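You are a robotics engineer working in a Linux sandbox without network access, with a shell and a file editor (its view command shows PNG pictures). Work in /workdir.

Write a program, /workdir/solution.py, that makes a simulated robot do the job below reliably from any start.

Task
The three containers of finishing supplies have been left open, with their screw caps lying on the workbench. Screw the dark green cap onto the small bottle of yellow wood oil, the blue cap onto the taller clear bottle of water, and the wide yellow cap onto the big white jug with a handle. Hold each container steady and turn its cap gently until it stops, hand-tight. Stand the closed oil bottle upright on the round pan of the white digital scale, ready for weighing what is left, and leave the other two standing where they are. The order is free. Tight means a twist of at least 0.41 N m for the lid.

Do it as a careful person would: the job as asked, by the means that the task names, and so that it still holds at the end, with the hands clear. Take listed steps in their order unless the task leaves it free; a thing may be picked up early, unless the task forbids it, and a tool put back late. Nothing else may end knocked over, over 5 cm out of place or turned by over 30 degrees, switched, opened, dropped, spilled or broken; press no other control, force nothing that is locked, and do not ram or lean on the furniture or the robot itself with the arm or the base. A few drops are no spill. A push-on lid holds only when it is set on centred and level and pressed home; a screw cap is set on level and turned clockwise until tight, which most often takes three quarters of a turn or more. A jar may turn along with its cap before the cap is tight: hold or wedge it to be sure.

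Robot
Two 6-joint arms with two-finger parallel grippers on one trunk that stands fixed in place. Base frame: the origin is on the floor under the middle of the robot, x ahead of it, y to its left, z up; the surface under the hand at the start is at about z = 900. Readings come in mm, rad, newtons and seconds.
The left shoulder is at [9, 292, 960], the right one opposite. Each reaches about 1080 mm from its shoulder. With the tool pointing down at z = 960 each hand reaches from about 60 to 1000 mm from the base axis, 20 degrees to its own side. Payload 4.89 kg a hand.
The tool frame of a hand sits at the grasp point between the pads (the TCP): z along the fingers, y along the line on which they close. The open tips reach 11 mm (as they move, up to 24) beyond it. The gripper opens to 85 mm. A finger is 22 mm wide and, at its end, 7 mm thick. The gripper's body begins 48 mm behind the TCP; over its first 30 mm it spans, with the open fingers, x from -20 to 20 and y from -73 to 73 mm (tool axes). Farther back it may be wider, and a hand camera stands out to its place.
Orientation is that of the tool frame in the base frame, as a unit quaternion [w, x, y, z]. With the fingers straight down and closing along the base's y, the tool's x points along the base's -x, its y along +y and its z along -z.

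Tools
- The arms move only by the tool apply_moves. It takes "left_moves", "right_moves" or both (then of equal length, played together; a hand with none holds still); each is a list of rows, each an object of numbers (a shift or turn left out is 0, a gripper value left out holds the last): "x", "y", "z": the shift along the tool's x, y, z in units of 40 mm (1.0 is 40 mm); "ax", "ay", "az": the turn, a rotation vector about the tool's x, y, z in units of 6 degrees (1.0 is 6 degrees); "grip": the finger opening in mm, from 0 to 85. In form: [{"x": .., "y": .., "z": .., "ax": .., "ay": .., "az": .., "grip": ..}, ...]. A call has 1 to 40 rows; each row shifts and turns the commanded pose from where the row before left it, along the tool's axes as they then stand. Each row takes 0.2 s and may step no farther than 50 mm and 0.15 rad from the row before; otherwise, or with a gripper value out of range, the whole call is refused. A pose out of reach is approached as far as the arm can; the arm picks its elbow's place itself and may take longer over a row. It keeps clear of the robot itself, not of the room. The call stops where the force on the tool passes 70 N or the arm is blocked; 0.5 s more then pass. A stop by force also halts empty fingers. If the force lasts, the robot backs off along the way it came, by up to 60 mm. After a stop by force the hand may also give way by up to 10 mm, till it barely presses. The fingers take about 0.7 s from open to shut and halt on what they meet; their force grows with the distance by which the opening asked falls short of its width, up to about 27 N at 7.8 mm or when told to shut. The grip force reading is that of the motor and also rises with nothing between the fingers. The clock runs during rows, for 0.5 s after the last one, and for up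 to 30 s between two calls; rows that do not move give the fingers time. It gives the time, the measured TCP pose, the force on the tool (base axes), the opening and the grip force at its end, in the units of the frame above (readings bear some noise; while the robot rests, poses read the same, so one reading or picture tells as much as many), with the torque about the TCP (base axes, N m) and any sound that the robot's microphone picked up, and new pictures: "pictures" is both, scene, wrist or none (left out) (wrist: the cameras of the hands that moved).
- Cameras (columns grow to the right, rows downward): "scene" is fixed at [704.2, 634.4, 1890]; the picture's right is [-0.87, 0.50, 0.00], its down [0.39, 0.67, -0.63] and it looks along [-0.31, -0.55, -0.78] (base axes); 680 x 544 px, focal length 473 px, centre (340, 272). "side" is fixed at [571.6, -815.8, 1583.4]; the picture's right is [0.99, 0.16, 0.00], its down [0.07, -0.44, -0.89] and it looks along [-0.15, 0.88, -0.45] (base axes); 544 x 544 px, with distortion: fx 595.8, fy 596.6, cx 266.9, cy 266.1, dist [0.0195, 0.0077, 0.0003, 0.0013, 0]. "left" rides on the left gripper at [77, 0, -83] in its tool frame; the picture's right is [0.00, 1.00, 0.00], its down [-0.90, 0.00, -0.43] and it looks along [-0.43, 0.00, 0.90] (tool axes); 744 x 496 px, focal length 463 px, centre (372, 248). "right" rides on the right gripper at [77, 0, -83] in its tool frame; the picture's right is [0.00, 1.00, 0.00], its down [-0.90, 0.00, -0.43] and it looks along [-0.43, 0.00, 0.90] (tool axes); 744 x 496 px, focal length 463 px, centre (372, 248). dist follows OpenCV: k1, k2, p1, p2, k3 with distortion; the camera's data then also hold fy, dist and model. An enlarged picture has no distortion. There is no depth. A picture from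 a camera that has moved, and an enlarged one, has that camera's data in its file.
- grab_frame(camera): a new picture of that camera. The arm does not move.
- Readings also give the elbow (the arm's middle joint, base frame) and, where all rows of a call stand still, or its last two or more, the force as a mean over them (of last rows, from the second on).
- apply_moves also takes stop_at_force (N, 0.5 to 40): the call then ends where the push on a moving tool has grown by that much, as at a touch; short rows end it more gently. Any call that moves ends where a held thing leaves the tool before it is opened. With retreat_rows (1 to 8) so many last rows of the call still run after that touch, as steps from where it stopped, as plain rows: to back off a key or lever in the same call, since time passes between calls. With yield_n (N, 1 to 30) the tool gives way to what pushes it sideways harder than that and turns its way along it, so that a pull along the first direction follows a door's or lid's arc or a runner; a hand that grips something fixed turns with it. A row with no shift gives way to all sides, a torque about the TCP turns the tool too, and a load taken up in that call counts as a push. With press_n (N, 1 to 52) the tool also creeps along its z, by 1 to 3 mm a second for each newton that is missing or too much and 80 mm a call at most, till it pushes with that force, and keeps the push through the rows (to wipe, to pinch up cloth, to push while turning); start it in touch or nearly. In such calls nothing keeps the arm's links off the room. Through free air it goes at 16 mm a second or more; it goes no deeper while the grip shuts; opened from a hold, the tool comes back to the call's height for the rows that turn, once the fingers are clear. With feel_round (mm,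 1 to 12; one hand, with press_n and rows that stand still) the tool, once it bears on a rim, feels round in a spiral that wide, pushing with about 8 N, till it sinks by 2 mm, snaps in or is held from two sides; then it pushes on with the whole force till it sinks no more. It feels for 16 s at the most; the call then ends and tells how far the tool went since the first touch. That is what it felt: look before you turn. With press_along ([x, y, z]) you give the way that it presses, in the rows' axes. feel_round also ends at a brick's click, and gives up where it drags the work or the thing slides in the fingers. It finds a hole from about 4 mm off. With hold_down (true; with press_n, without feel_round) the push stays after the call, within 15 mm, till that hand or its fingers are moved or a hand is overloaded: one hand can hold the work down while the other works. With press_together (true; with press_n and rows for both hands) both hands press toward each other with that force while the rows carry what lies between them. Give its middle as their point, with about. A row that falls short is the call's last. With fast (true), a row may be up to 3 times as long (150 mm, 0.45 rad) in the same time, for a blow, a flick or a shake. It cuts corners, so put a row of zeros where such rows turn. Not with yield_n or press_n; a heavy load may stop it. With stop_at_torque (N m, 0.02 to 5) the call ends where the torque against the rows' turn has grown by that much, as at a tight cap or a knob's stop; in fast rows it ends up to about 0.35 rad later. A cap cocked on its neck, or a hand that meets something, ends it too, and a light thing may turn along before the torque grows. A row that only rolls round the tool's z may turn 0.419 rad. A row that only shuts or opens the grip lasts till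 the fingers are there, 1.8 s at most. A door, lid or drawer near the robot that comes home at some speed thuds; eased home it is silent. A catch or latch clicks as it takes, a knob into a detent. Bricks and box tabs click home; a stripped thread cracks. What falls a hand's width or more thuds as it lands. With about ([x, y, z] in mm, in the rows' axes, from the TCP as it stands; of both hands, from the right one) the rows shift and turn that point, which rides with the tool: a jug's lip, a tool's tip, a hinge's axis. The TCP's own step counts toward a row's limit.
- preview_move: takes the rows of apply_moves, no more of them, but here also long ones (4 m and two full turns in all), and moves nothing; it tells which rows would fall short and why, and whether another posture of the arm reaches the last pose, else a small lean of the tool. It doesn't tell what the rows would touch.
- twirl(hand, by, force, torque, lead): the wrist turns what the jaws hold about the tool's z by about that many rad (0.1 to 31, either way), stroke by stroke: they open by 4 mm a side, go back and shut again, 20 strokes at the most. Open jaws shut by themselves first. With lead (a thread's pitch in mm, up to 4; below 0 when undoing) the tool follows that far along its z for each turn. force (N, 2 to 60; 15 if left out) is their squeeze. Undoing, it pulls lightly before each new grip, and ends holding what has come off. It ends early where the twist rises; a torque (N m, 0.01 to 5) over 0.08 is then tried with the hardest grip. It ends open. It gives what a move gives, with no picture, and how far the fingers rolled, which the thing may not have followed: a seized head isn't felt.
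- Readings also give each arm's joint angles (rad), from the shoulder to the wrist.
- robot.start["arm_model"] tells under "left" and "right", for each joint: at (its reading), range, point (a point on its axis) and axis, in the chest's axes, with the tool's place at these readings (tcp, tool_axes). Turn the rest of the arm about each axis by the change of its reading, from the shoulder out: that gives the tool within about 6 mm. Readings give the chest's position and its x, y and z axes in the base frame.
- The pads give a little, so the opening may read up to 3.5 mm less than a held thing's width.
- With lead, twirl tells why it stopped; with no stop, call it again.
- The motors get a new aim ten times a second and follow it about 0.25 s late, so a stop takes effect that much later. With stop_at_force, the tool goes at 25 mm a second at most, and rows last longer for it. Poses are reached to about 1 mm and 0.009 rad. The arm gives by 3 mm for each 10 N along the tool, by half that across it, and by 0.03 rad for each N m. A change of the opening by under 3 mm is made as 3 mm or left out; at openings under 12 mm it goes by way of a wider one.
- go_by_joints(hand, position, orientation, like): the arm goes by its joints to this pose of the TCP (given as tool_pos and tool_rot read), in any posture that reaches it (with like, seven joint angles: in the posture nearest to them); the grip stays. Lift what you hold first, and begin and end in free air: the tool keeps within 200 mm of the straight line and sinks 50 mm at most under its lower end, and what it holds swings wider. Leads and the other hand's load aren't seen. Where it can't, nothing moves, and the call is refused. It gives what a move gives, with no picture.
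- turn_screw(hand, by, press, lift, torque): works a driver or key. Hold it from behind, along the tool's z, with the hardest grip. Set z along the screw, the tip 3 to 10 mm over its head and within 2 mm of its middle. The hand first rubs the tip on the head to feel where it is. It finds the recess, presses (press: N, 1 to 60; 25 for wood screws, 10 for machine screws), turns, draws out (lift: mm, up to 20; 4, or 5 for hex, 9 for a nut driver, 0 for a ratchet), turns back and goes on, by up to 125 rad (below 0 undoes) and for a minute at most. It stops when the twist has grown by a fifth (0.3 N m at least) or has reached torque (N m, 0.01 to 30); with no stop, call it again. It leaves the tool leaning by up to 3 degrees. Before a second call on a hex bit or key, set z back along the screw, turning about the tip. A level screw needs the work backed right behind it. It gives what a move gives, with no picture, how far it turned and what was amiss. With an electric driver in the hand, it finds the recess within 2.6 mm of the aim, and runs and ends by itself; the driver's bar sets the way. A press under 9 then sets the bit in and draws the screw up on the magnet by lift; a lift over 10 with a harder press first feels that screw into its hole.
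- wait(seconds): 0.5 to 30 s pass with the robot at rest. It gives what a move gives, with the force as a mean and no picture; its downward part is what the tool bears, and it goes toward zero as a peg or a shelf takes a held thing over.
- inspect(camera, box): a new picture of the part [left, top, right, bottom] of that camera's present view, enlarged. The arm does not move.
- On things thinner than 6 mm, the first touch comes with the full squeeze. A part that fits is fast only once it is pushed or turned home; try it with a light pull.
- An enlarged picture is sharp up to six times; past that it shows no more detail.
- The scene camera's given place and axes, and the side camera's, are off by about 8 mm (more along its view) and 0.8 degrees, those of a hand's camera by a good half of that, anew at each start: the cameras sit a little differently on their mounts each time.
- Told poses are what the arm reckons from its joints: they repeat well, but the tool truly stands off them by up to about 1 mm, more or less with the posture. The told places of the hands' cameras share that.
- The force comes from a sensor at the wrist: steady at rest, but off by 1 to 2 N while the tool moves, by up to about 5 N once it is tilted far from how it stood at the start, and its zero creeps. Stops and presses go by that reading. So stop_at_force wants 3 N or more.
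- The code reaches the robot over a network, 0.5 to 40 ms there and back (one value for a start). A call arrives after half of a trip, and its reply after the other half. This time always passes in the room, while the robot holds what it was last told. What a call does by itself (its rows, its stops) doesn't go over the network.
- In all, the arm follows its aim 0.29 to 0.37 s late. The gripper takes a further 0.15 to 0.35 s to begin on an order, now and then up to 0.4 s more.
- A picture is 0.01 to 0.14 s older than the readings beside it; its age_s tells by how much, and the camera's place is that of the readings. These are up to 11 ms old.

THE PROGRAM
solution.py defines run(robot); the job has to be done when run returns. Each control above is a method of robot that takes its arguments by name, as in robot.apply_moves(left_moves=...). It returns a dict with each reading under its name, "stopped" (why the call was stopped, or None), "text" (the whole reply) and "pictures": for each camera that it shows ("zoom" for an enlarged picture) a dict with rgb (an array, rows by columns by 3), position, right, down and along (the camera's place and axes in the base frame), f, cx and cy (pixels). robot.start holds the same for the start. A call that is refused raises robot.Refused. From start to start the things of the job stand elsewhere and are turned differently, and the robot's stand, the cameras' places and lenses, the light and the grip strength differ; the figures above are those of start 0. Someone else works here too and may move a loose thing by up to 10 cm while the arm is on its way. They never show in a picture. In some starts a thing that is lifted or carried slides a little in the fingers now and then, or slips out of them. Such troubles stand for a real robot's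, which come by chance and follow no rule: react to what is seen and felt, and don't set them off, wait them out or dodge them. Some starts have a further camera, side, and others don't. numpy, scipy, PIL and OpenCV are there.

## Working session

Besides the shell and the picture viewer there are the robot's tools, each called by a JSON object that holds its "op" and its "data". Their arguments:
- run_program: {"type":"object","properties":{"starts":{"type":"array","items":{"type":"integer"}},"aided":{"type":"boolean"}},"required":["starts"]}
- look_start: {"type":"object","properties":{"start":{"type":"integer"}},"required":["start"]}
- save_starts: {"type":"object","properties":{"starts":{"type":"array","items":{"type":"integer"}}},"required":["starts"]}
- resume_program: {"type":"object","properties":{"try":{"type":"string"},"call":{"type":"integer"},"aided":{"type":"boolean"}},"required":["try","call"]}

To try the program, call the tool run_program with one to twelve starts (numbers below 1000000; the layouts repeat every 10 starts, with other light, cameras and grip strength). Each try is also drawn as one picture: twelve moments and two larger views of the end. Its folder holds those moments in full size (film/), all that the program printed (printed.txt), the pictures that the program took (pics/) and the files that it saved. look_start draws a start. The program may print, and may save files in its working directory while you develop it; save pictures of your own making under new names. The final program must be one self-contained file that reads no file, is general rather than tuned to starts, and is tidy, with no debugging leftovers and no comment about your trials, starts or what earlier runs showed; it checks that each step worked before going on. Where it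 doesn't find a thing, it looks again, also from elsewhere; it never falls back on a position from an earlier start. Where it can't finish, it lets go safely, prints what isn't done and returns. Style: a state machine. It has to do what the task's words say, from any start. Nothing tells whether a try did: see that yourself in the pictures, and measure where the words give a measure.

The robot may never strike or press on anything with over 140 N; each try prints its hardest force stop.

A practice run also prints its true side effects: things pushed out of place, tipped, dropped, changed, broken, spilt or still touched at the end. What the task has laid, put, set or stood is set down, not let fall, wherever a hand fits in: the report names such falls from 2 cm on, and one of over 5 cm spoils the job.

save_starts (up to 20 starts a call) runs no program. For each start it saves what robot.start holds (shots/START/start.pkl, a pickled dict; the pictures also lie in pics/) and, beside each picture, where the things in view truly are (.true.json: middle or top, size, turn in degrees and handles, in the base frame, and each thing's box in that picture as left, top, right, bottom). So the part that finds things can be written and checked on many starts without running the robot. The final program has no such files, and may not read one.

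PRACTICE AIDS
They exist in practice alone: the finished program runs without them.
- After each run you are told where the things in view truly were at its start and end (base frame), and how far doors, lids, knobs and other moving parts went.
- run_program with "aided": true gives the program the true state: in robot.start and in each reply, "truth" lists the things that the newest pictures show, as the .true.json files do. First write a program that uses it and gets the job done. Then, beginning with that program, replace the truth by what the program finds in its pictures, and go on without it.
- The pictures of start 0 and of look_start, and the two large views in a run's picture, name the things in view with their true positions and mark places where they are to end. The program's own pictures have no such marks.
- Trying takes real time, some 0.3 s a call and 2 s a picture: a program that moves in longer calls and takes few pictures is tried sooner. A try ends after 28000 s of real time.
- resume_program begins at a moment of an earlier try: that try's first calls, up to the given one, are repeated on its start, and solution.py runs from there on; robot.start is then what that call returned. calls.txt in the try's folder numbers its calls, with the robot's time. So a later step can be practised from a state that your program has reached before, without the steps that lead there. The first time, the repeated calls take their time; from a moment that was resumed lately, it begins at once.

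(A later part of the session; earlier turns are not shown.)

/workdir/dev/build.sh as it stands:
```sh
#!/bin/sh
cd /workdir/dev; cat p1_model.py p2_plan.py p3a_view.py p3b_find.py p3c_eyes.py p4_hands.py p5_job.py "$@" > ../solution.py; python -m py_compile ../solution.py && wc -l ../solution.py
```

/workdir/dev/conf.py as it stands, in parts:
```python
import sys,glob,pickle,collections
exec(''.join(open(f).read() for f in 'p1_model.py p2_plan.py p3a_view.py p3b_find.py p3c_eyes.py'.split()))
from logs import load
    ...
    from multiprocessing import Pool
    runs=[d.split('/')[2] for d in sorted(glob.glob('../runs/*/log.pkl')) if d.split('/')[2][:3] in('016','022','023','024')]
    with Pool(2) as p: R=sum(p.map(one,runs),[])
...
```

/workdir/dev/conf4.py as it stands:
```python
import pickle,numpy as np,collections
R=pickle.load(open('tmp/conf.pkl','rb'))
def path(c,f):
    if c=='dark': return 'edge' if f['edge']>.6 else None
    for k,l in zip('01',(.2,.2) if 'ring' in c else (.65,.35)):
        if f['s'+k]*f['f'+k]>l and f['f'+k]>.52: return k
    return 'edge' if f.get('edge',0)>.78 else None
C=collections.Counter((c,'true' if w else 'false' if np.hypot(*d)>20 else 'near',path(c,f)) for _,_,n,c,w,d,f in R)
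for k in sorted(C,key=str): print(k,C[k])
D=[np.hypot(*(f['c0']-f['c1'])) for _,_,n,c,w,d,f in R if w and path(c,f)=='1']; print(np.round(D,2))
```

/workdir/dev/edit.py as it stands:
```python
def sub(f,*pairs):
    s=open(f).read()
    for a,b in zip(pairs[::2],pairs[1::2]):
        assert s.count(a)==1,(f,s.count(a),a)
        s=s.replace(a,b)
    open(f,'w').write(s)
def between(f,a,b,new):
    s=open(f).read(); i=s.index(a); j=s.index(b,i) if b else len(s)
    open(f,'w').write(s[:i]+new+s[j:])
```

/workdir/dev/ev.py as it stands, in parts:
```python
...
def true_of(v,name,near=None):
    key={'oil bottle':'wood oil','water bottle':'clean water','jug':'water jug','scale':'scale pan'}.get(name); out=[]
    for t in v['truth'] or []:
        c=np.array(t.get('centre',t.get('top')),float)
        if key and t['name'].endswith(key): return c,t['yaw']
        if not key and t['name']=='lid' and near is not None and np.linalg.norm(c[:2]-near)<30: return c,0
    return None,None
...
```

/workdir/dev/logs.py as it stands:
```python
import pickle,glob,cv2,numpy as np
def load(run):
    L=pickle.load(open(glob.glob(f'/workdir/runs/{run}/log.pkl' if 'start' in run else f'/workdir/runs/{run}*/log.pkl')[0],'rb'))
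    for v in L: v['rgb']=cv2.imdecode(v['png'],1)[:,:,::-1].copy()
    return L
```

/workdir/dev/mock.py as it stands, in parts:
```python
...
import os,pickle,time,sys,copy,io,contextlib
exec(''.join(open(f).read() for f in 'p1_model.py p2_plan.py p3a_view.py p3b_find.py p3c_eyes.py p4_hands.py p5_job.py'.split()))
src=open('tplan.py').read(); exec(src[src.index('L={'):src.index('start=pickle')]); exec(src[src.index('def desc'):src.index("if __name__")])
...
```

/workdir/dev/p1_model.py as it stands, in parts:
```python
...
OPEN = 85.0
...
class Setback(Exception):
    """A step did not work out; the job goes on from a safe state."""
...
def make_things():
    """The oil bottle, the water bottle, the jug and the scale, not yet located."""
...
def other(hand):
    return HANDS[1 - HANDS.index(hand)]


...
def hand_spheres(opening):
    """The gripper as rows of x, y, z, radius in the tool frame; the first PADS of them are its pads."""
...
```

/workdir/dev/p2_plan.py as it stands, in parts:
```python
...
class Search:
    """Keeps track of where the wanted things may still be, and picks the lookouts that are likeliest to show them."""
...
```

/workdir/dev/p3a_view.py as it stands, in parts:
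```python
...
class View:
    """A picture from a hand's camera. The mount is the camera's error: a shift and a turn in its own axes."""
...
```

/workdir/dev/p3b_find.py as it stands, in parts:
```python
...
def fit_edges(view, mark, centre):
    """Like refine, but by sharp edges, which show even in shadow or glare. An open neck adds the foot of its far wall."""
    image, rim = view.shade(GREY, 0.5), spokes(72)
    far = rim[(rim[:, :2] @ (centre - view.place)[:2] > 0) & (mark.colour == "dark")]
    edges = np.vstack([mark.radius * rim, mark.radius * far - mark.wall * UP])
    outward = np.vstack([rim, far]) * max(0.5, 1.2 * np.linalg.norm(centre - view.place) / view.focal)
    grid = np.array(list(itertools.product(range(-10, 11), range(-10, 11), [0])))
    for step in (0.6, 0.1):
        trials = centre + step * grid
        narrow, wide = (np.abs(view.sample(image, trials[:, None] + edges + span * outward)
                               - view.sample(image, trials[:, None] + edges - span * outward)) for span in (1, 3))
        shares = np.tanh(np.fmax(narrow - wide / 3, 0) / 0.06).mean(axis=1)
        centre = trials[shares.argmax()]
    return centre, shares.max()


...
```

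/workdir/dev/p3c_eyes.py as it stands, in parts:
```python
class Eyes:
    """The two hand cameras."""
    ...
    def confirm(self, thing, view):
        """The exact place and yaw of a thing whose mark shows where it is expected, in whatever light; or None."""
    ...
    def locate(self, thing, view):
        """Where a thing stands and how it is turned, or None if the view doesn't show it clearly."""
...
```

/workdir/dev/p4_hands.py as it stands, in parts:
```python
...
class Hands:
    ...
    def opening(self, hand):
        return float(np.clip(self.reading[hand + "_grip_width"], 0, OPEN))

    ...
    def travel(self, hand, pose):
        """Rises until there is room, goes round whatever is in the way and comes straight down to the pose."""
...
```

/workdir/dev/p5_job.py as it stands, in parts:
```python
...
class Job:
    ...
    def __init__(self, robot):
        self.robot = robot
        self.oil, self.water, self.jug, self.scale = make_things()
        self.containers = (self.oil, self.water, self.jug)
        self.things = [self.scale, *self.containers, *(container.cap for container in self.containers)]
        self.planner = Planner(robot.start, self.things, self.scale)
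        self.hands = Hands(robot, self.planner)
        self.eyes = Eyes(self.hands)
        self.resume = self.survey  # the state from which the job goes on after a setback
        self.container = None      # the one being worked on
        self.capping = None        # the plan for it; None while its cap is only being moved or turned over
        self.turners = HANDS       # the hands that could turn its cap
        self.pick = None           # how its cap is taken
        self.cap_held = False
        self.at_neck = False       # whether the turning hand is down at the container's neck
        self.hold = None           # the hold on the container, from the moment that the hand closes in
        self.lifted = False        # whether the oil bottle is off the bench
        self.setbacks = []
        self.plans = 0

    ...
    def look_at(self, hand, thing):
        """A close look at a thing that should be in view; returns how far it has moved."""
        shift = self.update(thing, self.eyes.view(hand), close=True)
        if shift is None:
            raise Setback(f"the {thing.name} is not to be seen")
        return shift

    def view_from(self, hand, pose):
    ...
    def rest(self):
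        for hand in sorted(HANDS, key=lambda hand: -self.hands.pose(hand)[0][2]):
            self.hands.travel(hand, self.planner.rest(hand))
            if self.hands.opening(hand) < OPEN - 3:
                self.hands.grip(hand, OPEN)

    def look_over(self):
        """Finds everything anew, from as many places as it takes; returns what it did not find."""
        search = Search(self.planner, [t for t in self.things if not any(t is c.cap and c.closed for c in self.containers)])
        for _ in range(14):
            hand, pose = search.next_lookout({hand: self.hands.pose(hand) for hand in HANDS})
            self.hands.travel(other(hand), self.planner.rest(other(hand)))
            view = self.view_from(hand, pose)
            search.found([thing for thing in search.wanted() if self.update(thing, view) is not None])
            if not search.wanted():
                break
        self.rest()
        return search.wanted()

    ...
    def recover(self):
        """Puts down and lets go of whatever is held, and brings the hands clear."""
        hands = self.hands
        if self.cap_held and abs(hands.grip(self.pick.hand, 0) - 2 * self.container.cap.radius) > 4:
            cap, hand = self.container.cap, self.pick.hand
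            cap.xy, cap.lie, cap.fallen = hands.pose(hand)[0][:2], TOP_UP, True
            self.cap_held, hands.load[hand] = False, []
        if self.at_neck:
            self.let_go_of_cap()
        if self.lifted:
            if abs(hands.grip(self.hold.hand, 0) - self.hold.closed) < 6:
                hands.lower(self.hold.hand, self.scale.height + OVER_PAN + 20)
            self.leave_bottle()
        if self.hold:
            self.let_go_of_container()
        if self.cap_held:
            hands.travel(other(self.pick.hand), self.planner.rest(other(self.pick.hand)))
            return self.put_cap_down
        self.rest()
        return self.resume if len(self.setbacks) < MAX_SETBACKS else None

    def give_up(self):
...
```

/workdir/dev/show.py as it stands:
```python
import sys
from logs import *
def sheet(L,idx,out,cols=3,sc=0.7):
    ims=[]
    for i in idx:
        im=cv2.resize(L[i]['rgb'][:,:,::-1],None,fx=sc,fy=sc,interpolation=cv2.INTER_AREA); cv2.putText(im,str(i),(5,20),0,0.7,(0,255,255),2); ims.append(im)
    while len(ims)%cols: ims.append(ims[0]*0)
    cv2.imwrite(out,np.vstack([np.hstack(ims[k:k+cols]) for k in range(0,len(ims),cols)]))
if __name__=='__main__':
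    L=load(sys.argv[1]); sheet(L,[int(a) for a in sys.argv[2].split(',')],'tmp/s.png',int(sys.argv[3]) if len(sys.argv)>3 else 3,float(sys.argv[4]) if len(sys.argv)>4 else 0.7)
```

```bash
cd /workdir/dev; cat >> conf4.py <<'E'
from logs import load
from ev import true_of
Ls={}; E=[]
for run,i,n,c,w,d,f in R:
    if w and c=='green' and n=='oil bottle' and run[:3]!='023':
        if run not in Ls: Ls={run:pickle.load(open(f'../runs/{run}/log.pkl','rb'))}
        t,_=true_of(Ls[run][i],n)
        if t is None: continue
        e=[np.hypot(*(f[k]-t[:2])) for k in ('c0','c1','ce')]; E.append((path(c,f),*e))
        if path(c,f)=='1': print(run,i,w[0],np.round(e,2))
print('good ones',np.mean([e[1:] for e in E if e[0]=='0'],axis=0))
E
python conf4.py | tail -22
```

```text
('green', 'true', '1') 21
('green', 'true', None) 3
('yellow', 'false', None) 886
('yellow', 'near', '1') 9
('yellow', 'near', None) 95
('yellow', 'true', '0') 162
('yellow', 'true', '1') 3
[0.82 0.58 1.81 0.76 0.56 0.74 0.72 0.36 3.76 0.98 0.26 0.07 0.51 0.29
 0.23 0.9  2.17 0.38 0.11 0.07 2.17 0.49 1.03 0.35]
016_start37 21 tighten [1.44 0.63 0.37]
016_start38 28 tighten [1.04 0.52 0.2 ]
016_start39 23 tighten [2.84 1.04 0.28]
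016_start43 26 tighten [1.99 1.77 1.37]
016_start43 27 let_go [1.46 1.64 0.9 ]
016_start48 21 tighten [0.53 1.21 2.14]
016_start48 22 let_go [0.84 1.17 1.49]
022_start57 37 tighten [3.9  0.44 0.38]
022_start58 25 tighten [2.54 1.77 1.61]
022_start59 37 tighten [0.74 0.67 0.89]
024_start78 27 tighten [2.8  1.77 1.74]
024_start79 23 tighten [1.71 1.68 1.84]
good ones [1.17988029 1.24148828 1.07810304]
```

```bash
cd /workdir/runs; grep -n "feel_round" 024_start76/calls.txt 023_start66/calls.txt | cut -c1-400; grep -n "set_cap n5\|lower<set_cap\|lower<put" 024_start76/trace.txt | cut -c1-130; grep -h "since the first touch" */trace.txt | wc -l; grep -h "lower<set_cap" */trace.txt | wc -l
```

```text
113:204.9 l lower<put_cap_down n7 p[497.6, 338.6, 926.1] q6 2.827 F[0.2, 0.9, 0.1] T0.06 w33.1/33.0 stopped in row 7 (left hand): 
149:272.2 l lower<set_cap n12 p[591.3, 164.8, 1063.2] q6 -0.005 F[-1.0, 0.2, 0.4] T0.01 w33.5/33.8 stopped in row 10 (left hand): 
269:483.1 r lower<set_cap n12 p[625.5, -104.6, 1111.3] q6 -1.047 F[0.6, -0.4, 0.3] T0.02 w33.1/33.4 stopped in row 7 (right hand):
270:500.3 r set_cap n5 p[630.7, -103.0, 1111.8] q6 -1.033 F[-6.3, 2.3, 5.8] T-0.03 w33.1/33.6   {'the right tool went since the fi
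271:517.1 r set_cap n5 p[624.6, -106.7, 1111.3] q6 -1.037 F[0.0, 0.7, 7.1] T-0.01 w33.1/33.9   {'the right tool went since the fir
282:537.1 r lower<put_cap_down n7 p[609.8, 72.6, 929.5] q6 -0.241 F[0.9, 0.2, 0.2] T-0.01 w33.1/33.9 stopped in row 7 (right hand)
321:608.6 r lower<set_cap n12 p[626.8, -102.5, 1101.3] q6 -1.049 F[0.6, -0.4, -0.3] T0.01 w33.5/33.4 stopped in row 11 (right hand
400:729.2 r lower<put_cap_down n7 p[490.3, -197.9, 925.3] q6 -0.058 F[0.1, -0.3, -0.3] T0.0 w46.8/32.4  
439:794.9 r lower<set_cap n15 p[564.5, -378.0, 1188.6] q6 -1.049 F[0.8, -0.3, -0.1] T0.01 w46.8/32.8 stopped in row 8 (right hand)
440:799.1 r set_cap n5 p[563.5, -379.4, 1173.0] q6 -1.052 F[-0.6, -0.3, 1.1] T0.0 w46.8/33.4 stopped in row 5 (right hand): it san
110
165
```

```bash
cd /workdir/dev; cat > seat.py <<'E'
import glob,re,sys,collections
out=collections.defaultdict(list)
for d in sorted(glob.glob('../runs/*/trace.txt')):
    if d.split('/')[2][:3]<sys.argv[1]: continue
    T=open(d).read().splitlines(); z=lambda l:float(re.search(r'p\[.*?, .*?, (.*?)\]',l).group(1))
    for j,l in enumerate(T):
        if 'lower<set_cap' in l:
            zs=[z(l)]; k=j+1
            while ' set_cap n5' in T[k]: zs.append(z(T[k])); k+=1
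            c='oil' if zs[0]<1085 else 'water' if zs[0]<1140 else 'jug'
            s={'oil':1064,'water':1104,'jug':1177.5}[c]
            out[c].append('>'.join('%.0f'%(x-s) for x in zs)+('!' if 'recover' in T[k] else ''))
for c in out: print(c,' '.join(out[c]))
E
python seat.py 022
```

```text
oil 0 0 10>-0 9>-0 9>0 -0 -1 0 10>1 -0 10>0 -0 -2 9>-1 10>0 10>1 0 -0 10>1 -0 -1 1 10>0 0 0 10>0
water 1 -1 10>1 10>0 8>-2 -5 9>-1 9>0 9>-0 10>0 8>8>8! -0 -0 8>-2 9>0 9>-0 0 10>0 9>-0 7>-2 -0 7>8>7! -3 10>0 -0 -0 -0 0
jug 16>16>16! 1 17>1 2>1 16>0 16>0 16>1 9>-6 1 16>0 16>0 16>0 -1 16>1 -0 16>0 1 10>-5 16>1 -1 1 11>-4 15>-0 -5 16>0 1 0
```

```bash
cd /workdir/dev; ./build.sh dbg.py shift.py
```

```text
1709 ../solution.py
```

{"op": "run_program", "data": {"starts": [74,75,82,83,84,86,87,88], "aided": true}}

```text
start 74: the program ran to its end; ended at 594 s after 424 calls; force stops 0; side effects: none; picture: runs/025_start74/film.png
truly, at the start (base frame, mm): bottle of wood oil middle [423.0, 120.0, 974.0], turned -78.0 degrees; bottle of clean water middle [504.0, -68.0, 994.0], turned -20.0 degrees; deionised water jug middle [467.0, -396.0, 1034.0], turned -104.0 degrees; scale pan top [832.0, 291.0, 937.0], turned -90.0 degrees; lid middle [350.0, -200.0, 911.0], turned -90.0 degrees
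truly, at the end (base frame, mm): bottle of wood oil middle [834.0, 290.0, 1012.0], turned -169.0 degrees; bottle of clean water middle [502.0, -68.0, 994.0], turned -24.0 degrees; deionised water jug middle [466.0, -396.0, 1034.0], turned -104.0 degrees; scale pan top [832.0, 291.0, 937.0], turned -90.0 degrees; lid middle [466.0, -396.0, 1160.0], turned 31.0 degrees; lid middle [502.0, -68.0, 1083.0], turned 24.0 degrees
truly, parts that move: blue scale tare button slides from 0 (shut) to 2 (open) mm: -0 at the start, -0 to -0 on the way, -0 at the end; pink scale power button slides from 0 (shut) to 2 (open) mm: -0 at the start, -0 to -0 on the way, -0 at the end
shifted oil bottle [80. 50.]
The dark green cap is on the oil bottle, at 0.59 N m.
shifted oil bottle [ 51. -21.]
shifted water bottle [67.  6.]
The blue cap is on the water bottle, at 0.59 N m.
shifted yellow cap [ 14. -77.]
The yellow cap is on the jug, at 1.00 N m.
Done: all three caps are tight and the oil bottle stands on the scale.
cpu 26 s, real 894 s, 54 pictures, 370 moves, clock 594

start 75: the program ran to its end; ended at 851 s after 551 calls; force stops 0; side effects: none; picture: runs/025_start75/film.png
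truly, at the start (base frame, mm): bottle of wood oil middle [614.0, 328.0, 974.0], turned -3.0 degrees; bottle of clean water middle [565.0, 103.0, 994.0], turned 38.0 degrees; deionised water jug middle [527.0, -344.0, 1034.0], turned -22.0 degrees; scale pan top [881.0, 342.0, 937.0], turned -90.0 degrees; lid middle [400.0, -150.0, 911.0], turned -90.0 degrees
truly, at the end (base frame, mm): bottle of wood oil middle [882.0, 340.0, 1012.0], turned -134.0 degrees; bottle of clean water middle [566.0, 100.0, 994.0], turned 36.0 degrees; deionised water jug middle [527.0, -345.0, 1034.0], turned -23.0 degrees; scale pan top [881.0, 342.0, 937.0], turned -90.0 degrees; lid middle [527.0, -345.0, 1160.0], turned -21.0 degrees; lid middle [566.0, 100.0, 1083.0], turned 62.0 degrees
truly, parts that move: blue scale tare button slides from 0 (shut) to 2 (open) mm: -0 at the start, -0 to -0 on the way, -0 at the end; pink scale power button slides from 0 (shut) to 2 (open) mm: -0 at the start, -0 to -0 on the way, -0 at the end
shifted dark green cap [ 18. -34.]
The dark green cap is on the oil bottle, at 0.62 N m.
shifted oil bottle [32. 26.]
shifted water bottle [94. 29.]
Setback in steady_container: the water bottle is not to be seen
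The blue cap is on the water bottle, at 0.62 N m.
shifted jug [62. 73.]
Setback in steady_container: the jug is not to be seen
Setback in steady_container: the jug is not to be seen
The yellow cap is on the jug, at 0.94 N m.
Done: all three caps are tight and the oil bottle stands on the scale.
cpu 48 s, real 1187 s, 71 pictures, 480 moves, clock 851

start 82: the program ran to its end; ended at 666 s after 459 calls; force stops 0; side effects: none; picture: runs/025_start82/film.png
truly, at the start (base frame, mm): bottle of wood oil middle [540.0, 230.0, 974.0], turned -98.0 degrees; bottle of clean water middle [668.0, 22.0, 994.0], turned 43.0 degrees; deionised water jug middle [663.0, -377.0, 1034.0], turned 51.0 degrees; scale pan top [832.0, 291.0, 937.0], turned -90.0 degrees; lid middle [350.0, -200.0, 911.0], turned -90.0 degrees; lid middle [380.0, 270.0, 908.0], turned -90.0 degrees; lid middle [350.0, 50.0, 908.0], turned -90.0 degrees
truly, at the end (base frame, mm): bottle of wood oil middle [831.0, 291.0, 1012.0], turned 130.0 degrees; bottle of clean water middle [668.0, 22.0, 994.0], turned 43.0 degrees; deionised water jug middle [662.0, -377.0, 1034.0], turned 50.0 degrees; scale pan top [832.0, 291.0, 937.0], turned -90.0 degrees; lid middle [662.0, -377.0, 1160.0], turned 36.0 degrees
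truly, parts that move: pink scale power button slides from 0 (shut) to 2 (open) mm: -0 at the start, -0 to -0 on the way, -0 at the end; blue scale tare button slides from 0 (shut) to 2 (open) mm: -0 at the start, -0 to -0 on the way, -0 at the end
shifted oil bottle [37. 30.]
The dark green cap is on the oil bottle, at 0.59 N m.
shifted oil bottle [-7. 94.]
shifted water bottle [-3. 85.]
The blue cap is on the water bottle, at 0.61 N m.
shifted yellow cap [67.  3.]
Setback in fetch_cap: the yellow cap is not to be seen
The yellow cap is on the jug, at 0.93 N m.
Done: all three caps are tight and the oil bottle stands on the scale.
cpu 30 s, real 987 s, 61 pictures, 398 moves, clock 666

start 83: the program ran to its end; ended at 1278 s after 999 calls; force stops 2, the hardest at 107 N; side effects: spilled 24 ml or g; water was pushed out of place; water is still touched; something was spilt; picture: runs/025_start83/film.png
truly, at the start (base frame, mm): bottle of wood oil middle [612.0, 231.0, 974.0], turned 119.0 degrees; bottle of clean water middle [399.0, 132.0, 994.0], turned -70.0 degrees; deionised water jug middle [521.0, -404.0, 1034.0], turned -168.0 degrees; scale pan top [882.0, 291.0, 937.0], turned -90.0 degrees; lid middle [400.0, -200.0, 911.0], turned -90.0 degrees; lid middle [430.0, 270.0, 908.0], turned -90.0 degrees; lid middle [400.0, 50.0, 908.0], turned -90.0 degrees
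truly, at the end (base frame, mm): bottle of wood oil middle [880.0, 290.0, 1012.0], turned 90.0 degrees; bottle of clean water middle [226.0, 156.0, 865.0], turned -81.0 degrees; deionised water jug middle [521.0, -404.0, 1034.0], turned -168.0 degrees; scale pan top [882.0, 291.0, 937.0], turned -90.0 degrees; lid middle [521.0, -404.0, 1160.0], turned 30.0 degrees
truly, parts that move: blue scale tare button slides from 0 (shut) to 2 (open) mm: -0 at the start, -0 to -0 on the way, -0 at the end; pink scale power button slides from 0 (shut) to 2 (open) mm: -0 at the start, -0 to -0 on the way, -0 at the end
shifted oil bottle [-29. -33.]
The dark green cap is on the oil bottle, at 0.70 N m.
shifted oil bottle [36.  8.]
shifted water bottle [-74. -35.]
Setback in steady_container: the water bottle is not to be seen
Setback in put_cap_down: the right arm did not get through: stopped in row 6 (right hand): the force on the tool passed its limit at 107 N (the readings are from after the stop); the commanded pose is now the measured one
Setback in put_cap_down: the right arm did not get through: stopped in row 3 (right hand): the force on the tool passed its limit at 80 N (the readings are from after the stop); the commanded pose is now the measured one
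The yellow cap is on the jug, at 0.95 N m.
Setback in choose: no way to go on; the water bottle is not found
Setback in choose: no way to go on; the water bottle is not found
Setback in choose: no way to go on; the water bottle is not found
Setback in choose: no way to go on; the water bottle is not found
Setback in choose: no way to go on; the water bottle is not found
Setback in choose: no way to go on; the water bottle is not found
Setback in choose: no way to go on; the water bottle is not found
Setback in choose: no way to go on; the water bottle is not found
Setback in choose: no way to go on; the water bottle is not found
Not done: the blue cap is not tight on the water bottle.
cpu 62 s, real 2311 s, 185 pictures, 814 moves, clock 1278

start 84: the program ran to its end; ended at 700 s after 477 calls; force stops 0; side effects: none; picture: runs/025_start84/film.png
truly, at the start (base frame, mm): bottle of wood oil middle [423.0, 120.0, 974.0], turned -78.0 degrees; bottle of clean water middle [504.0, -68.0, 994.0], turned -20.0 degrees; deionised water jug middle [467.0, -396.0, 1034.0], turned -104.0 degrees; scale pan top [832.0, 291.0, 937.0], turned -90.0 degrees; lid middle [350.0, -200.0, 911.0], turned -90.0 degrees; lid middle [350.0, 50.0, 908.0], turned -90.0 degrees; lid middle [380.0, 270.0, 908.0], turned -90.0 degrees
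truly, at the end (base frame, mm): bottle of wood oil middle [832.0, 291.0, 1012.0], turned 12.0 degrees; bottle of clean water middle [504.0, -69.0, 994.0], turned -20.0 degrees; deionised water jug middle [467.0, -396.0, 1034.0], turned -104.0 degrees; scale pan top [832.0, 291.0, 937.0], turned -90.0 degrees; lid middle [467.0, -396.0, 1160.0], turned 30.0 degrees; lid middle [504.0, -69.0, 1083.0], turned -172.0 degrees
truly, parts that move: blue scale tare button slides from 0 (shut) to 2 (open) mm: -0 at the start, -0 to -0 on the way, -0 at the end; pink scale power button slides from 0 (shut) to 2 (open) mm: -0 at the start, -0 to -0 on the way, -0 at the end
shifted oil bottle [ 70. -55.]
Setback in steady_container: the oil bottle is not to be seen
The dark green cap is on the oil bottle, at 0.81 N m.
shifted oil bottle [86.  3.]
Setback in take_bottle: the oil bottle is not to be seen
shifted water bottle [54. 43.]
The blue cap is on the water bottle, at 0.70 N m.
shifted yellow cap [ 25. -97.]
Setback in fetch_cap: the yellow cap is not to be seen
The yellow cap is on the jug, at 1.05 N m.
Done: all three caps are tight and the oil bottle stands on the scale.
cpu 34 s, real 1001 s, 65 pictures, 412 moves, clock 700

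start 86: the program ran to its end; ended at 669 s after 434 calls; force stops 0; side effects: none; picture: runs/025_start86/film.png
truly, at the start (base frame, mm): bottle of wood oil middle [590.0, 164.0, 974.0], turned -16.0 degrees; bottle of clean water middle [626.0, -103.0, 994.0], turned -174.0 degrees; deionised water jug middle [565.0, -378.0, 1034.0], turned -166.0 degrees; scale pan top [881.0, 342.0, 937.0], turned -90.0 degrees; lid middle [400.0, -150.0, 911.0], turned -90.0 degrees
truly, at the end (base frame, mm): bottle of wood oil middle [883.0, 343.0, 1012.0], turned 113.0 degrees; bottle of clean water middle [626.0, -104.0, 994.0], turned -174.0 degrees; deionised water jug middle [565.0, -378.0, 1034.0], turned -166.0 degrees; scale pan top [881.0, 342.0, 937.0], turned -90.0 degrees; lid middle [565.0, -378.0, 1160.0], turned 37.0 degrees
truly, parts that move: blue scale tare button slides from 0 (shut) to 2 (open) mm: -0 at the start, -0 to -0 on the way, -0 at the end; pink scale power button slides from 0 (shut) to 2 (open) mm: -0 at the start, -0 to -0 on the way, -0 at the end
shifted oil bottle [-58.  -4.]
The dark green cap is on the oil bottle, at 0.78 N m.
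shifted oil bottle [47.  5.]
shifted water bottle [ 39. -10.]
The blue cap is on the water bottle, at 0.63 N m.
shifted jug [68. -3.]
Setback in steady_container: the jug is not to be seen
The yellow cap is on the jug, at 1.15 N m.
Done: all three caps are tight and the oil bottle stands on the scale.
cpu 26 s, real 986 s, 59 pictures, 375 moves, clock 669

start 87: the program ran to its end; ended at 609 s after 437 calls; force stops 0; side effects: none; picture: runs/025_start87/film.png
truly, at the start (base frame, mm): bottle of wood oil middle [610.0, 127.0, 974.0], turned 16.0 degrees; bottle of clean water middle [534.0, -153.0, 994.0], turned 102.0 degrees; deionised water jug middle [501.0, -361.0, 1034.0], turned 58.0 degrees; scale pan top [782.0, 291.0, 937.0], turned -90.0 degrees
truly, at the end (base frame, mm): bottle of wood oil middle [784.0, 291.0, 1012.0], turned 105.0 degrees; bottle of clean water middle [535.0, -152.0, 994.0], turned 95.0 degrees; deionised water jug middle [500.0, -360.0, 1034.0], turned 58.0 degrees; scale pan top [782.0, 291.0, 937.0], turned -90.0 degrees; lid middle [500.0, -360.0, 1160.0], turned 36.0 degrees; lid middle [535.0, -152.0, 1083.0], turned 24.0 degrees
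truly, parts that move: blue scale tare button slides from 0 (shut) to 2 (open) mm: -0 at the start, -0 to -0 on the way, -0 at the end; pink scale power button slides from 0 (shut) to 2 (open) mm: -0 at the start, -0 to -0 on the way, -0 at the end
shifted oil bottle [ 20. -59.]
The dark green cap is on the oil bottle, at 0.63 N m.
shifted oil bottle [ 72. -28.]
Setback in take_bottle: the oil bottle is not to be seen
shifted water bottle [19. 46.]
The blue cap is on the water bottle, at 0.61 N m.
shifted jug [19. 49.]
The yellow cap is on the jug, at 0.94 N m.
Done: all three caps are tight and the oil bottle stands on the scale.
cpu 30 s, real 938 s, 54 pictures, 383 moves, clock 609

start 88: the program ran to its end; ended at 786 s after 520 calls; force stops 0; side effects: none; picture: runs/025_start88/film.png
truly, at the start (base frame, mm): bottle of wood oil middle [496.0, 68.0, 974.0], turned 57.0 degrees; bottle of clean water middle [605.0, 85.0, 994.0], turned 135.0 degrees; deionised water jug middle [580.0, -242.0, 1034.0], turned 113.0 degrees; scale pan top [831.0, 292.0, 937.0], turned -90.0 degrees; lid middle [350.0, -200.0, 911.0], turned -90.0 degrees; lid middle [380.0, 270.0, 908.0], turned -90.0 degrees; lid middle [350.0, 50.0, 908.0], turned -90.0 degrees
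truly, at the end (base frame, mm): bottle of wood oil middle [833.0, 289.0, 1012.0], turned -170.0 degrees; bottle of clean water middle [603.0, 79.0, 994.0], turned 128.0 degrees; deionised water jug middle [579.0, -242.0, 1034.0], turned 110.0 degrees; scale pan top [831.0, 292.0, 937.0], turned -90.0 degrees; lid middle [579.0, -242.0, 1160.0], turned 35.0 degrees
truly, parts that move: blue scale tare button slides from 0 (shut) to 2 (open) mm: -0 at the start, -0 to -0 on the way, -0 at the end; pink scale power button slides from 0 (shut) to 2 (open) mm: -0 at the start, -0 to -0 on the way, -0 at the end
shifted dark green cap [14. 60.]
The dark green cap is on the oil bottle, at 0.73 N m.
shifted oil bottle [-82.  21.]
Setback in carry_bottle: the left hand did not get through: stopped in row 4 (left hand): the held thing left the tool; the commanded pose is now the measured one
shifted water bottle [-51. -54.]
Setback in steady_container: the water bottle is not to be seen
The blue cap is on the water bottle, at 0.59 N m.
shifted jug [-87. -27.]
Setback in steady_container: the jug is not to be seen
The yellow cap is on the jug, at 1.04 N m.
Done: all three caps are tight and the oil bottle stands on the scale.
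cpu 42 s, real 1175 s, 66 pictures, 454 moves, clock 786
```

```bash
cd /workdir/dev; grep -n "take_bottle\|carry_bottle\|set_down\|recover" /workdir/runs/025_start88/trace.txt | cut -c1-150 | head -40; python ev.py 025_start88 24 40; python ev.py 025_start75 44 62 | grep -v look_over
```

```text
152:265.2 l travel<watch<ready_hold<take_bottle n11 p[414.1, 88.8, 1146.8] q6 -0.056 F[0.2, 0.3, -0.2] T-0.02 w85.1/0.1  
153:266.1 l move<travel<watch<ready_hold<take_bottle n1 p[413.9, 89.8, 1145.5] q6 -0.049 F[0.2, -0.1, 0.0] T0.0 w85.1/0.0  
154:269.1 l travel<ready_hold<take_bottle n11 p[329.5, 329.2, 1350.1] q6 -0.171 F[0.7, -0.4, -0.5] T-0.02 w85.1/0.0  
155:269.9 l move<travel<ready_hold<take_bottle n1 p[330.6, 330.1, 1350.1] q6 -0.162 F[0.1, -0.2, -0.2] T-0.02 w85.1/0.0  
156:276.7 l travel<watch<ready_hold<take_bottle n13 p[491.9, 66.6, 1145.0] q6 -0.08 F[0.3, -0.2, 0.1] T-0.02 w85.1/0.0  
157:277.6 l move<travel<watch<ready_hold<take_bottle n1 p[492.9, 68.5, 1146.5] q6 -0.086 F[0.0, 0.0, 0.0] T-0.02 w85.1/0.0  
158:282.8 l travel<ready_hold<take_bottle n22 p[468.4, 133.0, 1039.3] q6 2.005 F[0.5, -0.5, -0.7] T0.05 w85.1/0.1  
159:283.6 l move<travel<ready_hold<take_bottle n1 p[468.4, 133.0, 1039.1] q6 1.988 F[0.6, -0.6, -0.5] T0.04 w85.1/0.1  
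160:284.5 l move<take_hold<take_bottle n1 p[469.9, 134.5, 1040.4] q6 1.983 F[0.1, -1.0, -0.2] T0.11 w85.1/0.0  
161:285.4 l move<take_hold<take_bottle n1 p[468.8, 135.2, 1040.5] q6 1.991 F[0.2, -0.8, -0.5] T0.09 w85.1/0.1  
162:289.9 l move<take_hold<take_bottle n19 p[490.2, 77.0, 971.5] q6 2.213 F[0.0, -0.1, -0.3] T0.08 w85.1/0.1  
163:292.0 l grip<take_hold<take_bottle n1 p[490.2, 76.9, 971.7] q6 2.213 F[-0.2, -0.4, -0.4] T0.11 w59.1/32.4  
164:293.5 l move<carry_bottle n1 p[489.8, 77.8, 987.3] q6 2.21 F[-0.1, -0.7, -2.7] T0.12 w59.1/32.9  
165:295.5 l move<carry_bottle n7 p[519.5, 203.2, 987.7] q6 2.086 F[0.2, -0.6, -1.9] T0.11 w59.1/32.5  
166:297.6 l move<carry_bottle n7 p[644.5, 176.8, 988.7] q6 2.538 F[-0.4, 0.4, 0.4] T0.06 w59.1/32.5  
167:298.6 l lower<carry_bottle n13 p[644.5, 176.9, 988.7] q6 2.539 F[-0.2, 0.2, 1.2] T0.1 w59.1/32.7 stopped in row 3 (left hand): the force on the to
168:299.9 l move<carry_bottle n4 p[645.7, 177.9, 1046.5] q6 2.534 F[0.8, 0.1, -0.4] T0.04 w32.9/17.6 stopped in row 4 (left hand): the held thing left
169:301.5 l grip<recover n1 p[645.7, 178.1, 1046.5] q6 2.534 F[0.3, 0.2, -0.3] T0.04 w32.9/32.9  
170:303.1 l grip<let_go_of_container<leave_bottle<recover n1 p[645.7, 178.1, 1046.5] q6 2.534 F[0.5, 0.2, -0.1] T0.02 w85.1/0.0  
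171:305.8 l move<let_go_of_container<leave_bottle<recover n10 p[601.9, 221.5, 1113.9] q6 2.419 F[0.2, 0.1, 0.2] T0.07 w85.1/0.0  
172:306.7 r move<travel<rest<recover n1 p[330.6, -330.3, 1350.0] q6 -0.173 F[0.4, 0.4, -0.5] T0.01 w85.1/0.1  
173:312.0 l travel<rest<recover n23 p[330.8, 329.7, 1351.0] q6 -0.169 F[0.3, 0.2, -0.2] T-0.04 w85.1/0.0  
174:312.9 l move<travel<rest<recover n1 p[330.5, 330.6, 1350.1] q6 -0.162 F[0.4, -0.1, -0.2] T-0.02 w85.1/0.1  
185:335.3 l travel<watch<ready_hold<take_bottle n13 p[645.1, 172.0, 1145.7] q6 -0.075 F[-0.3, 0.0, 0.0] T-0.01 w85.1/0.0  
186:336.2 l move<travel<watch<ready_hold<take_bottle n1 p[644.6, 173.8, 1145.8] q6 -0.077 F[-0.1, 0.2, -0.5] T-0.04 w85.1/0.1  
187:337.3 l travel<ready_hold<take_bottle n2 p[644.6, 174.0, 1215.9] q6 -0.077 F[-0.3, -0.3, -0.6] T-0.01 w85.1/0.0  
188:340.8 l travel<ready_hold<take_bottle n14 p[678.7, 233.8, 1040.2] q6 0.649 F[-0.6, -1.9, -1.7] T-0.02 w85.1/0.1  
189:341.7 l move<travel<ready_hold<take_bottle n1 p[679.7, 233.4, 1039.5] q6 0.646 F[-0.7, -1.3, -1.7] T0.02 w85.1/0.1  
190:342.6 l move<take_hold<take_bottle n1 p[680.0, 235.3, 1039.8] q6 0.649 F[-0.6, -1.5, -1.9] T0.01 w85.1/0.0  
191:347.1 l move<take_hold<take_bottle n19 p[649.8, 182.1, 973.4] q6 0.73 F[-0.2, -1.1, -1.5] T-0.01 w85.1/0.0  
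192:348.0 l move<take_hold<take_bottle n1 p[649.9, 182.1, 971.4] q6 0.714 F[-0.5, -0.8, -1.7] T0.05 w85.1/0.1  
193:350.1 l grip<take_hold<take_bottle n1 p[649.9, 182.1, 971.5] q6 0.714 F[-0.4, -1.2, -1.6] T0.02 w58.9/32.6  
194:351.3 l move<carry_bottle n1 p[649.5, 181.9, 988.1] q6 0.714 F[-0.3, -1.1, -4.0] T-0.02 w58.9/33.1  
195:353.4 l move<carry_bottle n7 p[628.1, 234.5, 988.4] q6 1.581 F[0.4, -1.1, -2.4] T0.07 w58.9/32.4  
196:355.4 l move<carry_bottle n7 p[609.0, 281.5, 987.9] q6 2.611 F[1.0, 0.1, -1.4] T0.03 w58.9/32.2  
197:357.9 l lower<carry_bottle n13 p[609.2, 281.7, 971.5] q6 2.609 F[1.0, 0.8, 1.2] T-0.02 w58.9/32.4 stopped in row 10 (left hand): the force on the 
198:359.4 l move<carry_bottle n4 p[608.9, 282.0, 1032.3] q6 2.606 F[0.3, 0.6, -1.5] T0.02 w58.9/32.3  
199:362.3 l move<carry_bottle n11 p[823.6, 292.9, 1033.0] q6 2.667 F[0.0, 0.5, -1.0] T0.01 w58.9/32.5  
200:365.3 l lower<set_down n14 p[824.6, 292.6, 1009.6] q6 2.669 F[1.0, 0.5, 1.3] T0.05 w58.9/32.7 stopped in row 12 (left hand): the force on the tool
201:366.6 l grip<let_go_of_container<leave_bottle<set_down n1 p[824.6, 292.6, 1009.6] q6 2.669 F[0.7, 0.3, 1.0] T0.03 w85.1/0.0  
24 l [495, 68, 1092] tighten oil(-1.7,-0.9)
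25 l [494, 68, 1133] let_go oil(-2.1,-0.3)
26 l [591, 130, 1350] look_over sca(0.5,-3.9) -oil wat(-1.7,-1.6) -jug bluC?[349, 51] yelC?[346, -199]
27 r [521, -130, 1349] look_over oil(0.9,-0.0) jug(0.5,0.8)y1
28 l [414, 90, 1146] ready_hold oil(-2.1,-0.6)
29 l [493, 68, 1146] ready_hold oil(-1.3,-0.5)
30 l [468, 133, 1039] ready_hold oil(-2.0,1.4)
31 l [591, 231, 1350] look_over sca(0.2,-3.5) oil(-2.2,-1.9) wat(-2.4,-1.0) -jug bluC?[348, 51] yelC?[346, -198]
32 r [520, -330, 1350] look_over jug(0.8,0.5)y-2
33 l [645, 174, 1146] ready_hold oil(-1.5,-0.8)
34 l [680, 233, 1040] ready_hold oil(-1.6,-0.5)
35 l [609, 282, 1032] carry_bottle sca(-1.2,-1.7)
36 l [590, 230, 1350] look_over sca(0.4,-3.5) oil(-0.1,-3.5) wat(-2.3,-1.1) -jug bluC?[349, 52] yelC?[346, -198]
37 r [519, -330, 1350] look_over jug(1.0,0.7)y0
38 r [349, 52, 1000] fetch_cap bluC(0.8,0.4)
39 r [350, 49, 953] fetch_cap bluC(0.7,0.4)
44 r [582, 121, 1167] ready_hold wat(1.3,0.4)
45 r [582, 121, 1167] set_cap wat(1.3,0.8)
46 r [567, 102, 1132] tighten wat(2.2,1.5)
47 r [567, 102, 1171] let_go wat(1.4,0.8)
51 r [402, -150, 1000] fetch_cap yelC(2.0,0.5)
52 r [402, -150, 960] fetch_cap yelC(2.3,0.5)
53 r [614, -265, 1250] ready_hold -jug
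56 r [399, -164, 1000] fetch_cap yelC(1.7,0.7)
57 r [400, -165, 960] fetch_cap yelC(2.1,0.9)
58 r [545, -337, 1250] ready_hold -jug
```

```bash
cd /workdir/dev; python ev.py 025_start75 52 66; python - <<'E'
from logs import load
L=load('025_start75')
for i in (53,54,55,58,59,60,63): print(i,L[i]['belief']['jug'])
E
python show.py 025_start75 53,55,58,63 2 0.9
```

```text
52 r [402, -150, 960] fetch_cap yelC(2.3,0.5)
53 r [614, -265, 1250] ready_hold -jug
54 l [590, 330, 1350] look_over sca(-0.2,0.1) oil(-0.2,0.3) wat(-1.3,1.0) -jug -yelC
55 r [420, -330, 1350] look_over jug(-6.1,0.4)y0 yelC?[399, -165]
56 r [399, -164, 1000] fetch_cap yelC(1.7,0.7)
57 r [400, -165, 960] fetch_cap yelC(2.1,0.9)
58 r [545, -337, 1250] ready_hold -jug
59 r [330, -329, 1349] look_over -sca -oil -wat -jug yelC?[428, -136]
60 l [590, 330, 1350] look_over sca(-0.2,0.1) oil(-0.2,0.3) wat(-1.0,1.1) -jug
61 r [520, -330, 1350] look_over jug(1.2,-0.3)y1
62 r [429, -136, 1000] fetch_cap yelC(1.6,0.6)
63 r [428, -135, 960] fetch_cap yelC(2.3,0.5)
64 r [552, -338, 1250] ready_hold jug(1.2,-0.1)y0
65 r [552, -338, 1250] ready_hold jug(1.1,-0.2)y0
53 (array([ 589.62757319, -271.13473899]), np.float64(-0.43676806521204364), 900.0)
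54 (array([ 589.62757319, -271.13473899]), np.float64(-0.43676806521204364), 900.0)
55 (array([ 589.62757319, -271.13473899]), np.float64(-0.43676806521204364), 900.0)
58 (array([ 520.87652427, -343.60332375]), np.float64(-0.3839724354387525), 900.0)
59 (array([ 520.87652427, -343.60332375]), np.float64(-0.3839724354387525), 900.0)
60 (array([ 520.87652427, -343.60332375]), np.float64(-0.3839724354387525), 900.0)
63 (array([ 528.23821522, -344.25386268]), np.float64(-0.3665191429188092), 900.0)
```

View /workdir/dev/tmp/s.png

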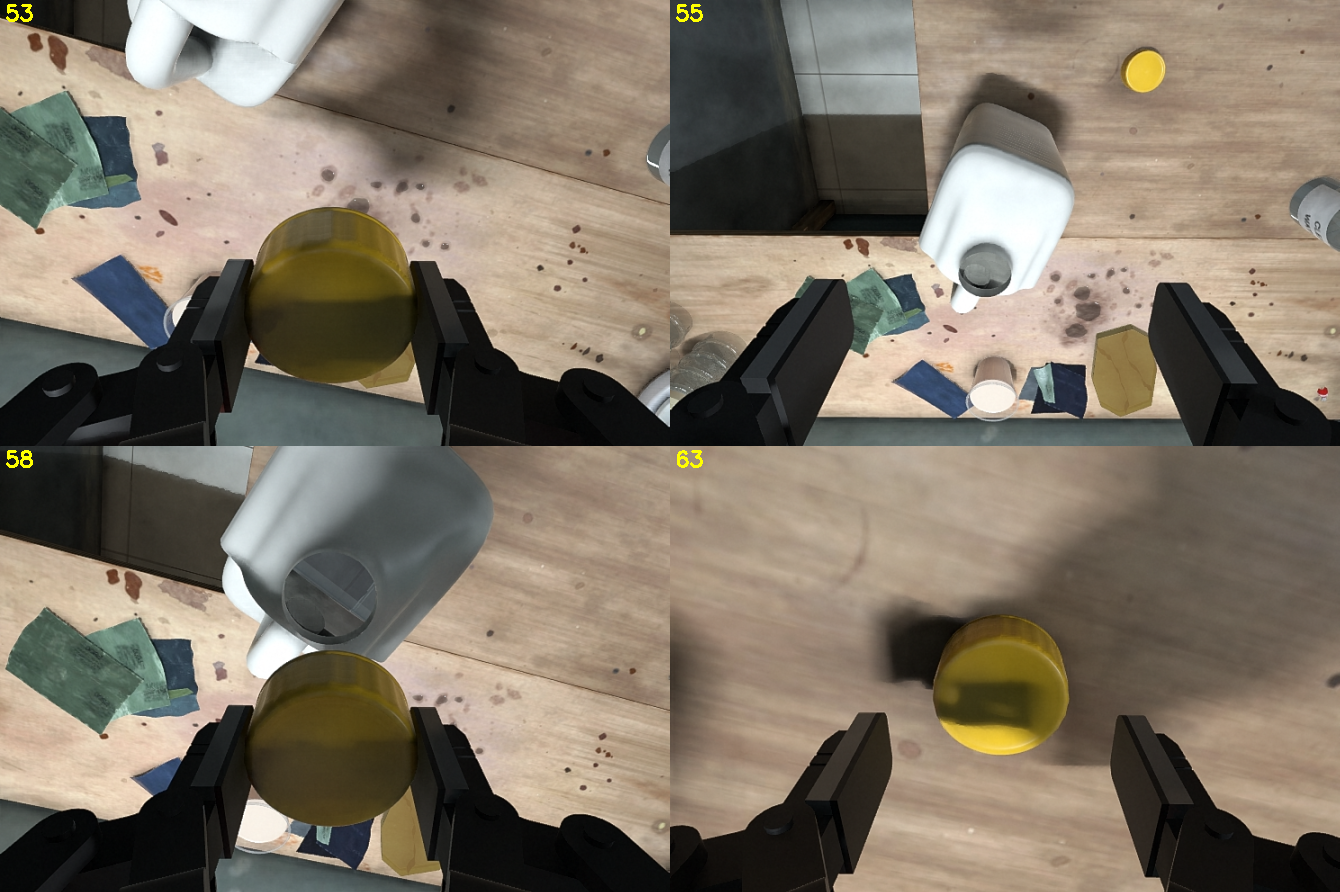

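```bash
cd /workdir/dev; cat > jugt.py <<'E'
import sys,glob,pickle,warnings
warnings.simplefilter('ignore')
src=''.join(open(f).read() for f in 'p1_model.py p2_plan.py p3a_view.py p3b_find.py p3c_eyes.py'.split())
exec(src)
from logs import load
from ev import true_of
def view_of(v):
    (p,R),sp=v['pose'],hand_spheres(v['width'])
    return View(v['hand'],v,v['mount'],(p+sp[:,:3]@R.T,sp[:,3]))
def one(run):
    L=load(run); R=[]; s=int(run.split('start')[1])%10
    for i,v in enumerate(L):
        if 'mount' not in v or 'jug' not in v['found'] or v['closed'][2]: continue
        t=[true_of(w,'jug') for w in L[:i+1]]; t=[x for x in t if x[0] is not None]
        if not t: continue
        t,yaw=t[-1]; E=Eyes.__new__(Eyes); E.wood={v['hand']:v['wood']}; jug=make_things()[2]; view=view_of(v)
        close='look_at' in v['where']
        if close:
            if v['found']['jug'] is None and np.hypot(*(v['belief']['jug'][0]-t[:2]))>15: continue
            a=i*2.1; jug.xy=t[:2]+float(sys.argv[1])*np.array([np.cos(a),np.sin(a)]); jug.yaw=np.radians(yaw); r=E.confirm(jug,view)
        else: r=E.locate(jug,view)
        R.append((run,i,close,None if r is None else np.hypot(*(r[0]-t[:2])),v['found']['jug'] is not None))
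    return R
if __name__=='__main__':
    from multiprocessing import Pool
    runs=[d.split('/')[2] for d in sorted(glob.glob('../runs/*/log.pkl')) if d.split('/')[2][:3] in('016','022','024','025')]
    with Pool(2) as p: R=sum(p.map(one,runs),[])
    for close in (0,1):
        e=np.array([r[3] for r in R if r[2]==close and r[3] is not None]); print('close' if close else 'far',len(e),'of',sum(r[2]==close for r in R),'pct',np.percentile(e,[50,90,99,100]).round(1),[(r[0],r[1],round(r[3],1)) for r in R if r[2]==close and r[3] and r[3]>4][:12])
E
export OMP_NUM_THREADS=1 OPENBLAS_NUM_THREADS=1; python jugt.py 7; cp p3b_find.py tmp/p3b.old; python - <<'E'
from edit import *
sub('p3b_find.py','''    grid = np.array(list(itertools.product(range(-10, 11), range(-10, 11), [0])))
    for step in (0.6, 0.1):
        trials = centre + step * grid
''','''    for step, count in ((0.6, 18), (0.1, 8)):
        steps = step * np.arange(-count, count + 1)
        trials = centre + np.array(list(itertools.product(steps, steps, [0])))
''')
E
python jugt.py 7
```

```text
far 236 of 460 pct [1.5 2.2 3.2 6.1] [('025_start75', 55, np.float64(6.1))]
close 87 of 109 pct [1.2 1.7 2.3 2.6] []
far 236 of 460 pct [1.5 2.2 2.8 3.9] []
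close 109 of 109 pct [1.2 1.8 2.3 2.6] []
```

```bash
cd /workdir/dev; python - <<'E'
from edit import *
sub('p5_job.py','''        self.setbacks = []
''','''        self.lost = False          # whether something was not where it should be, and has not been looked for since
        self.setbacks = []
''','''        if shift is None:
            raise Setback(f"the {thing.name} is not to be seen")
''','''        if shift is None:
            self.lost = True
            raise Setback(f"the {thing.name} is not to be seen")
''','''            if self.hands.opening(hand) < OPEN - 3:
''','''            if self.hands.opening(hand) < OPEN - 3 and not self.hands.load[hand]:
''','''        """Finds everything anew, from as many places as it takes; returns what it did not find."""
        search = Search(self.planner, [t for t in self.things if not any(t is c.cap and c.closed for c in self.containers)])
''','''        """Finds everything on the bench anew, from as many places as it takes; returns what it did not find."""
        off_bench = [c.cap for c in self.containers if c.closed or self.cap_held and c is self.container]
        search = Search(self.planner, [thing for thing in self.things if thing not in off_bench])
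        self.lost = False
''','''            hands.travel(other(self.pick.hand), self.planner.rest(other(self.pick.hand)))
            return self.put_cap_down
''','''            hands.travel(other(self.pick.hand), self.planner.rest(other(self.pick.hand)))
            if self.lost:
                self.look_over()
            return self.put_cap_down
''')
E
export OMP_NUM_THREADS=1 OPENBLAS_NUM_THREADS=1; sed -i "s/in('016','022','023','024')/in('016','022','023','025')/" conf.py; python conf.py; python conf4.py | head -24
```

```text
6272
('blue ring', 'false', None) 712
('blue ring', 'near', None) 2
('blue ring', 'true', '0') 119
('blue', 'false', '1') 1
('blue', 'false', None) 924
('blue', 'near', None) 23
('blue', 'true', '0') 158
('dark', 'false', None) 654
('dark', 'near', 'edge') 3
('dark', 'near', None) 51
('dark', 'true', 'edge') 118
('green ring', 'false', None) 661
('green ring', 'near', None) 53
('green ring', 'true', '0') 119
('green', 'false', 'edge') 1
('green', 'false', None) 1132
('green', 'near', 'edge') 1
('green', 'near', None) 156
('green', 'true', '0') 191
('green', 'true', '1') 24
('yellow', 'false', None) 891
('yellow', 'near', '1') 7
('yellow', 'near', 'edge') 5
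('yellow', 'near', None) 99
```

```bash
cd /workdir/dev; export OMP_NUM_THREADS=1 OPENBLAS_NUM_THREADS=1; time python mock.py 2 200 240 | cut -c1-420; ./build.sh dbg.py shift.py
```

```text
(5, 205, 2) ok cpu 34 calls 385 rows 1776 pics 91 least -7 ['toward', 'move', 'travel', 'fetch_cap'] 
       moved jug to [ 496. -276.] -10 | moved yellow cap to [ 443. -134.] 0
(0, 210, 2) ok cpu 22 calls 368 rows 1683 pics 87 least -14 ['travel', 'fetch_cap', 'run', 'trial'] 
       moved water bottle to [346.  -3.] 0 | moved blue cap to [218.  53.] 0
(1, 211, 2) ok cpu 37 calls 568 rows 2688 pics 121 least 4  {"steady_container: the right hand can't get a view of the oil bottle": 6}
       moved oil bottle to [361. 233.] 0 | cap put at [529. 300.] lie 0 | cap put at [529. 300.] lie 0 | cap put at [529. 300.] lie 0 | cap put at [499. 300.] lie 0 | cap put at [529. 270.] lie 0 | cap put at [529. 300.] lie 0 | moved jug to [ 494. -128.] -162
(1, 221, 2) ok cpu 20 calls 376 rows 1818 pics 91 least -7 ['toward', 'move', 'fetch_cap', 'run'] 
       moved water bottle to [503. 194.] 0 | moved jug to [467. -67.] -138
(3, 223, 2) ok cpu 30 calls 377 rows 1743 pics 91 least -12 ['toward', 'move', 'fetch_cap', 'run'] 
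       moved water bottle to [470. 153.] 0 | moved yellow cap to [ 339. -172.] 0
40 of 40
1715 ../solution.py
real	8m33.178s
user	16m15.819s
sys	0m28.579s
```

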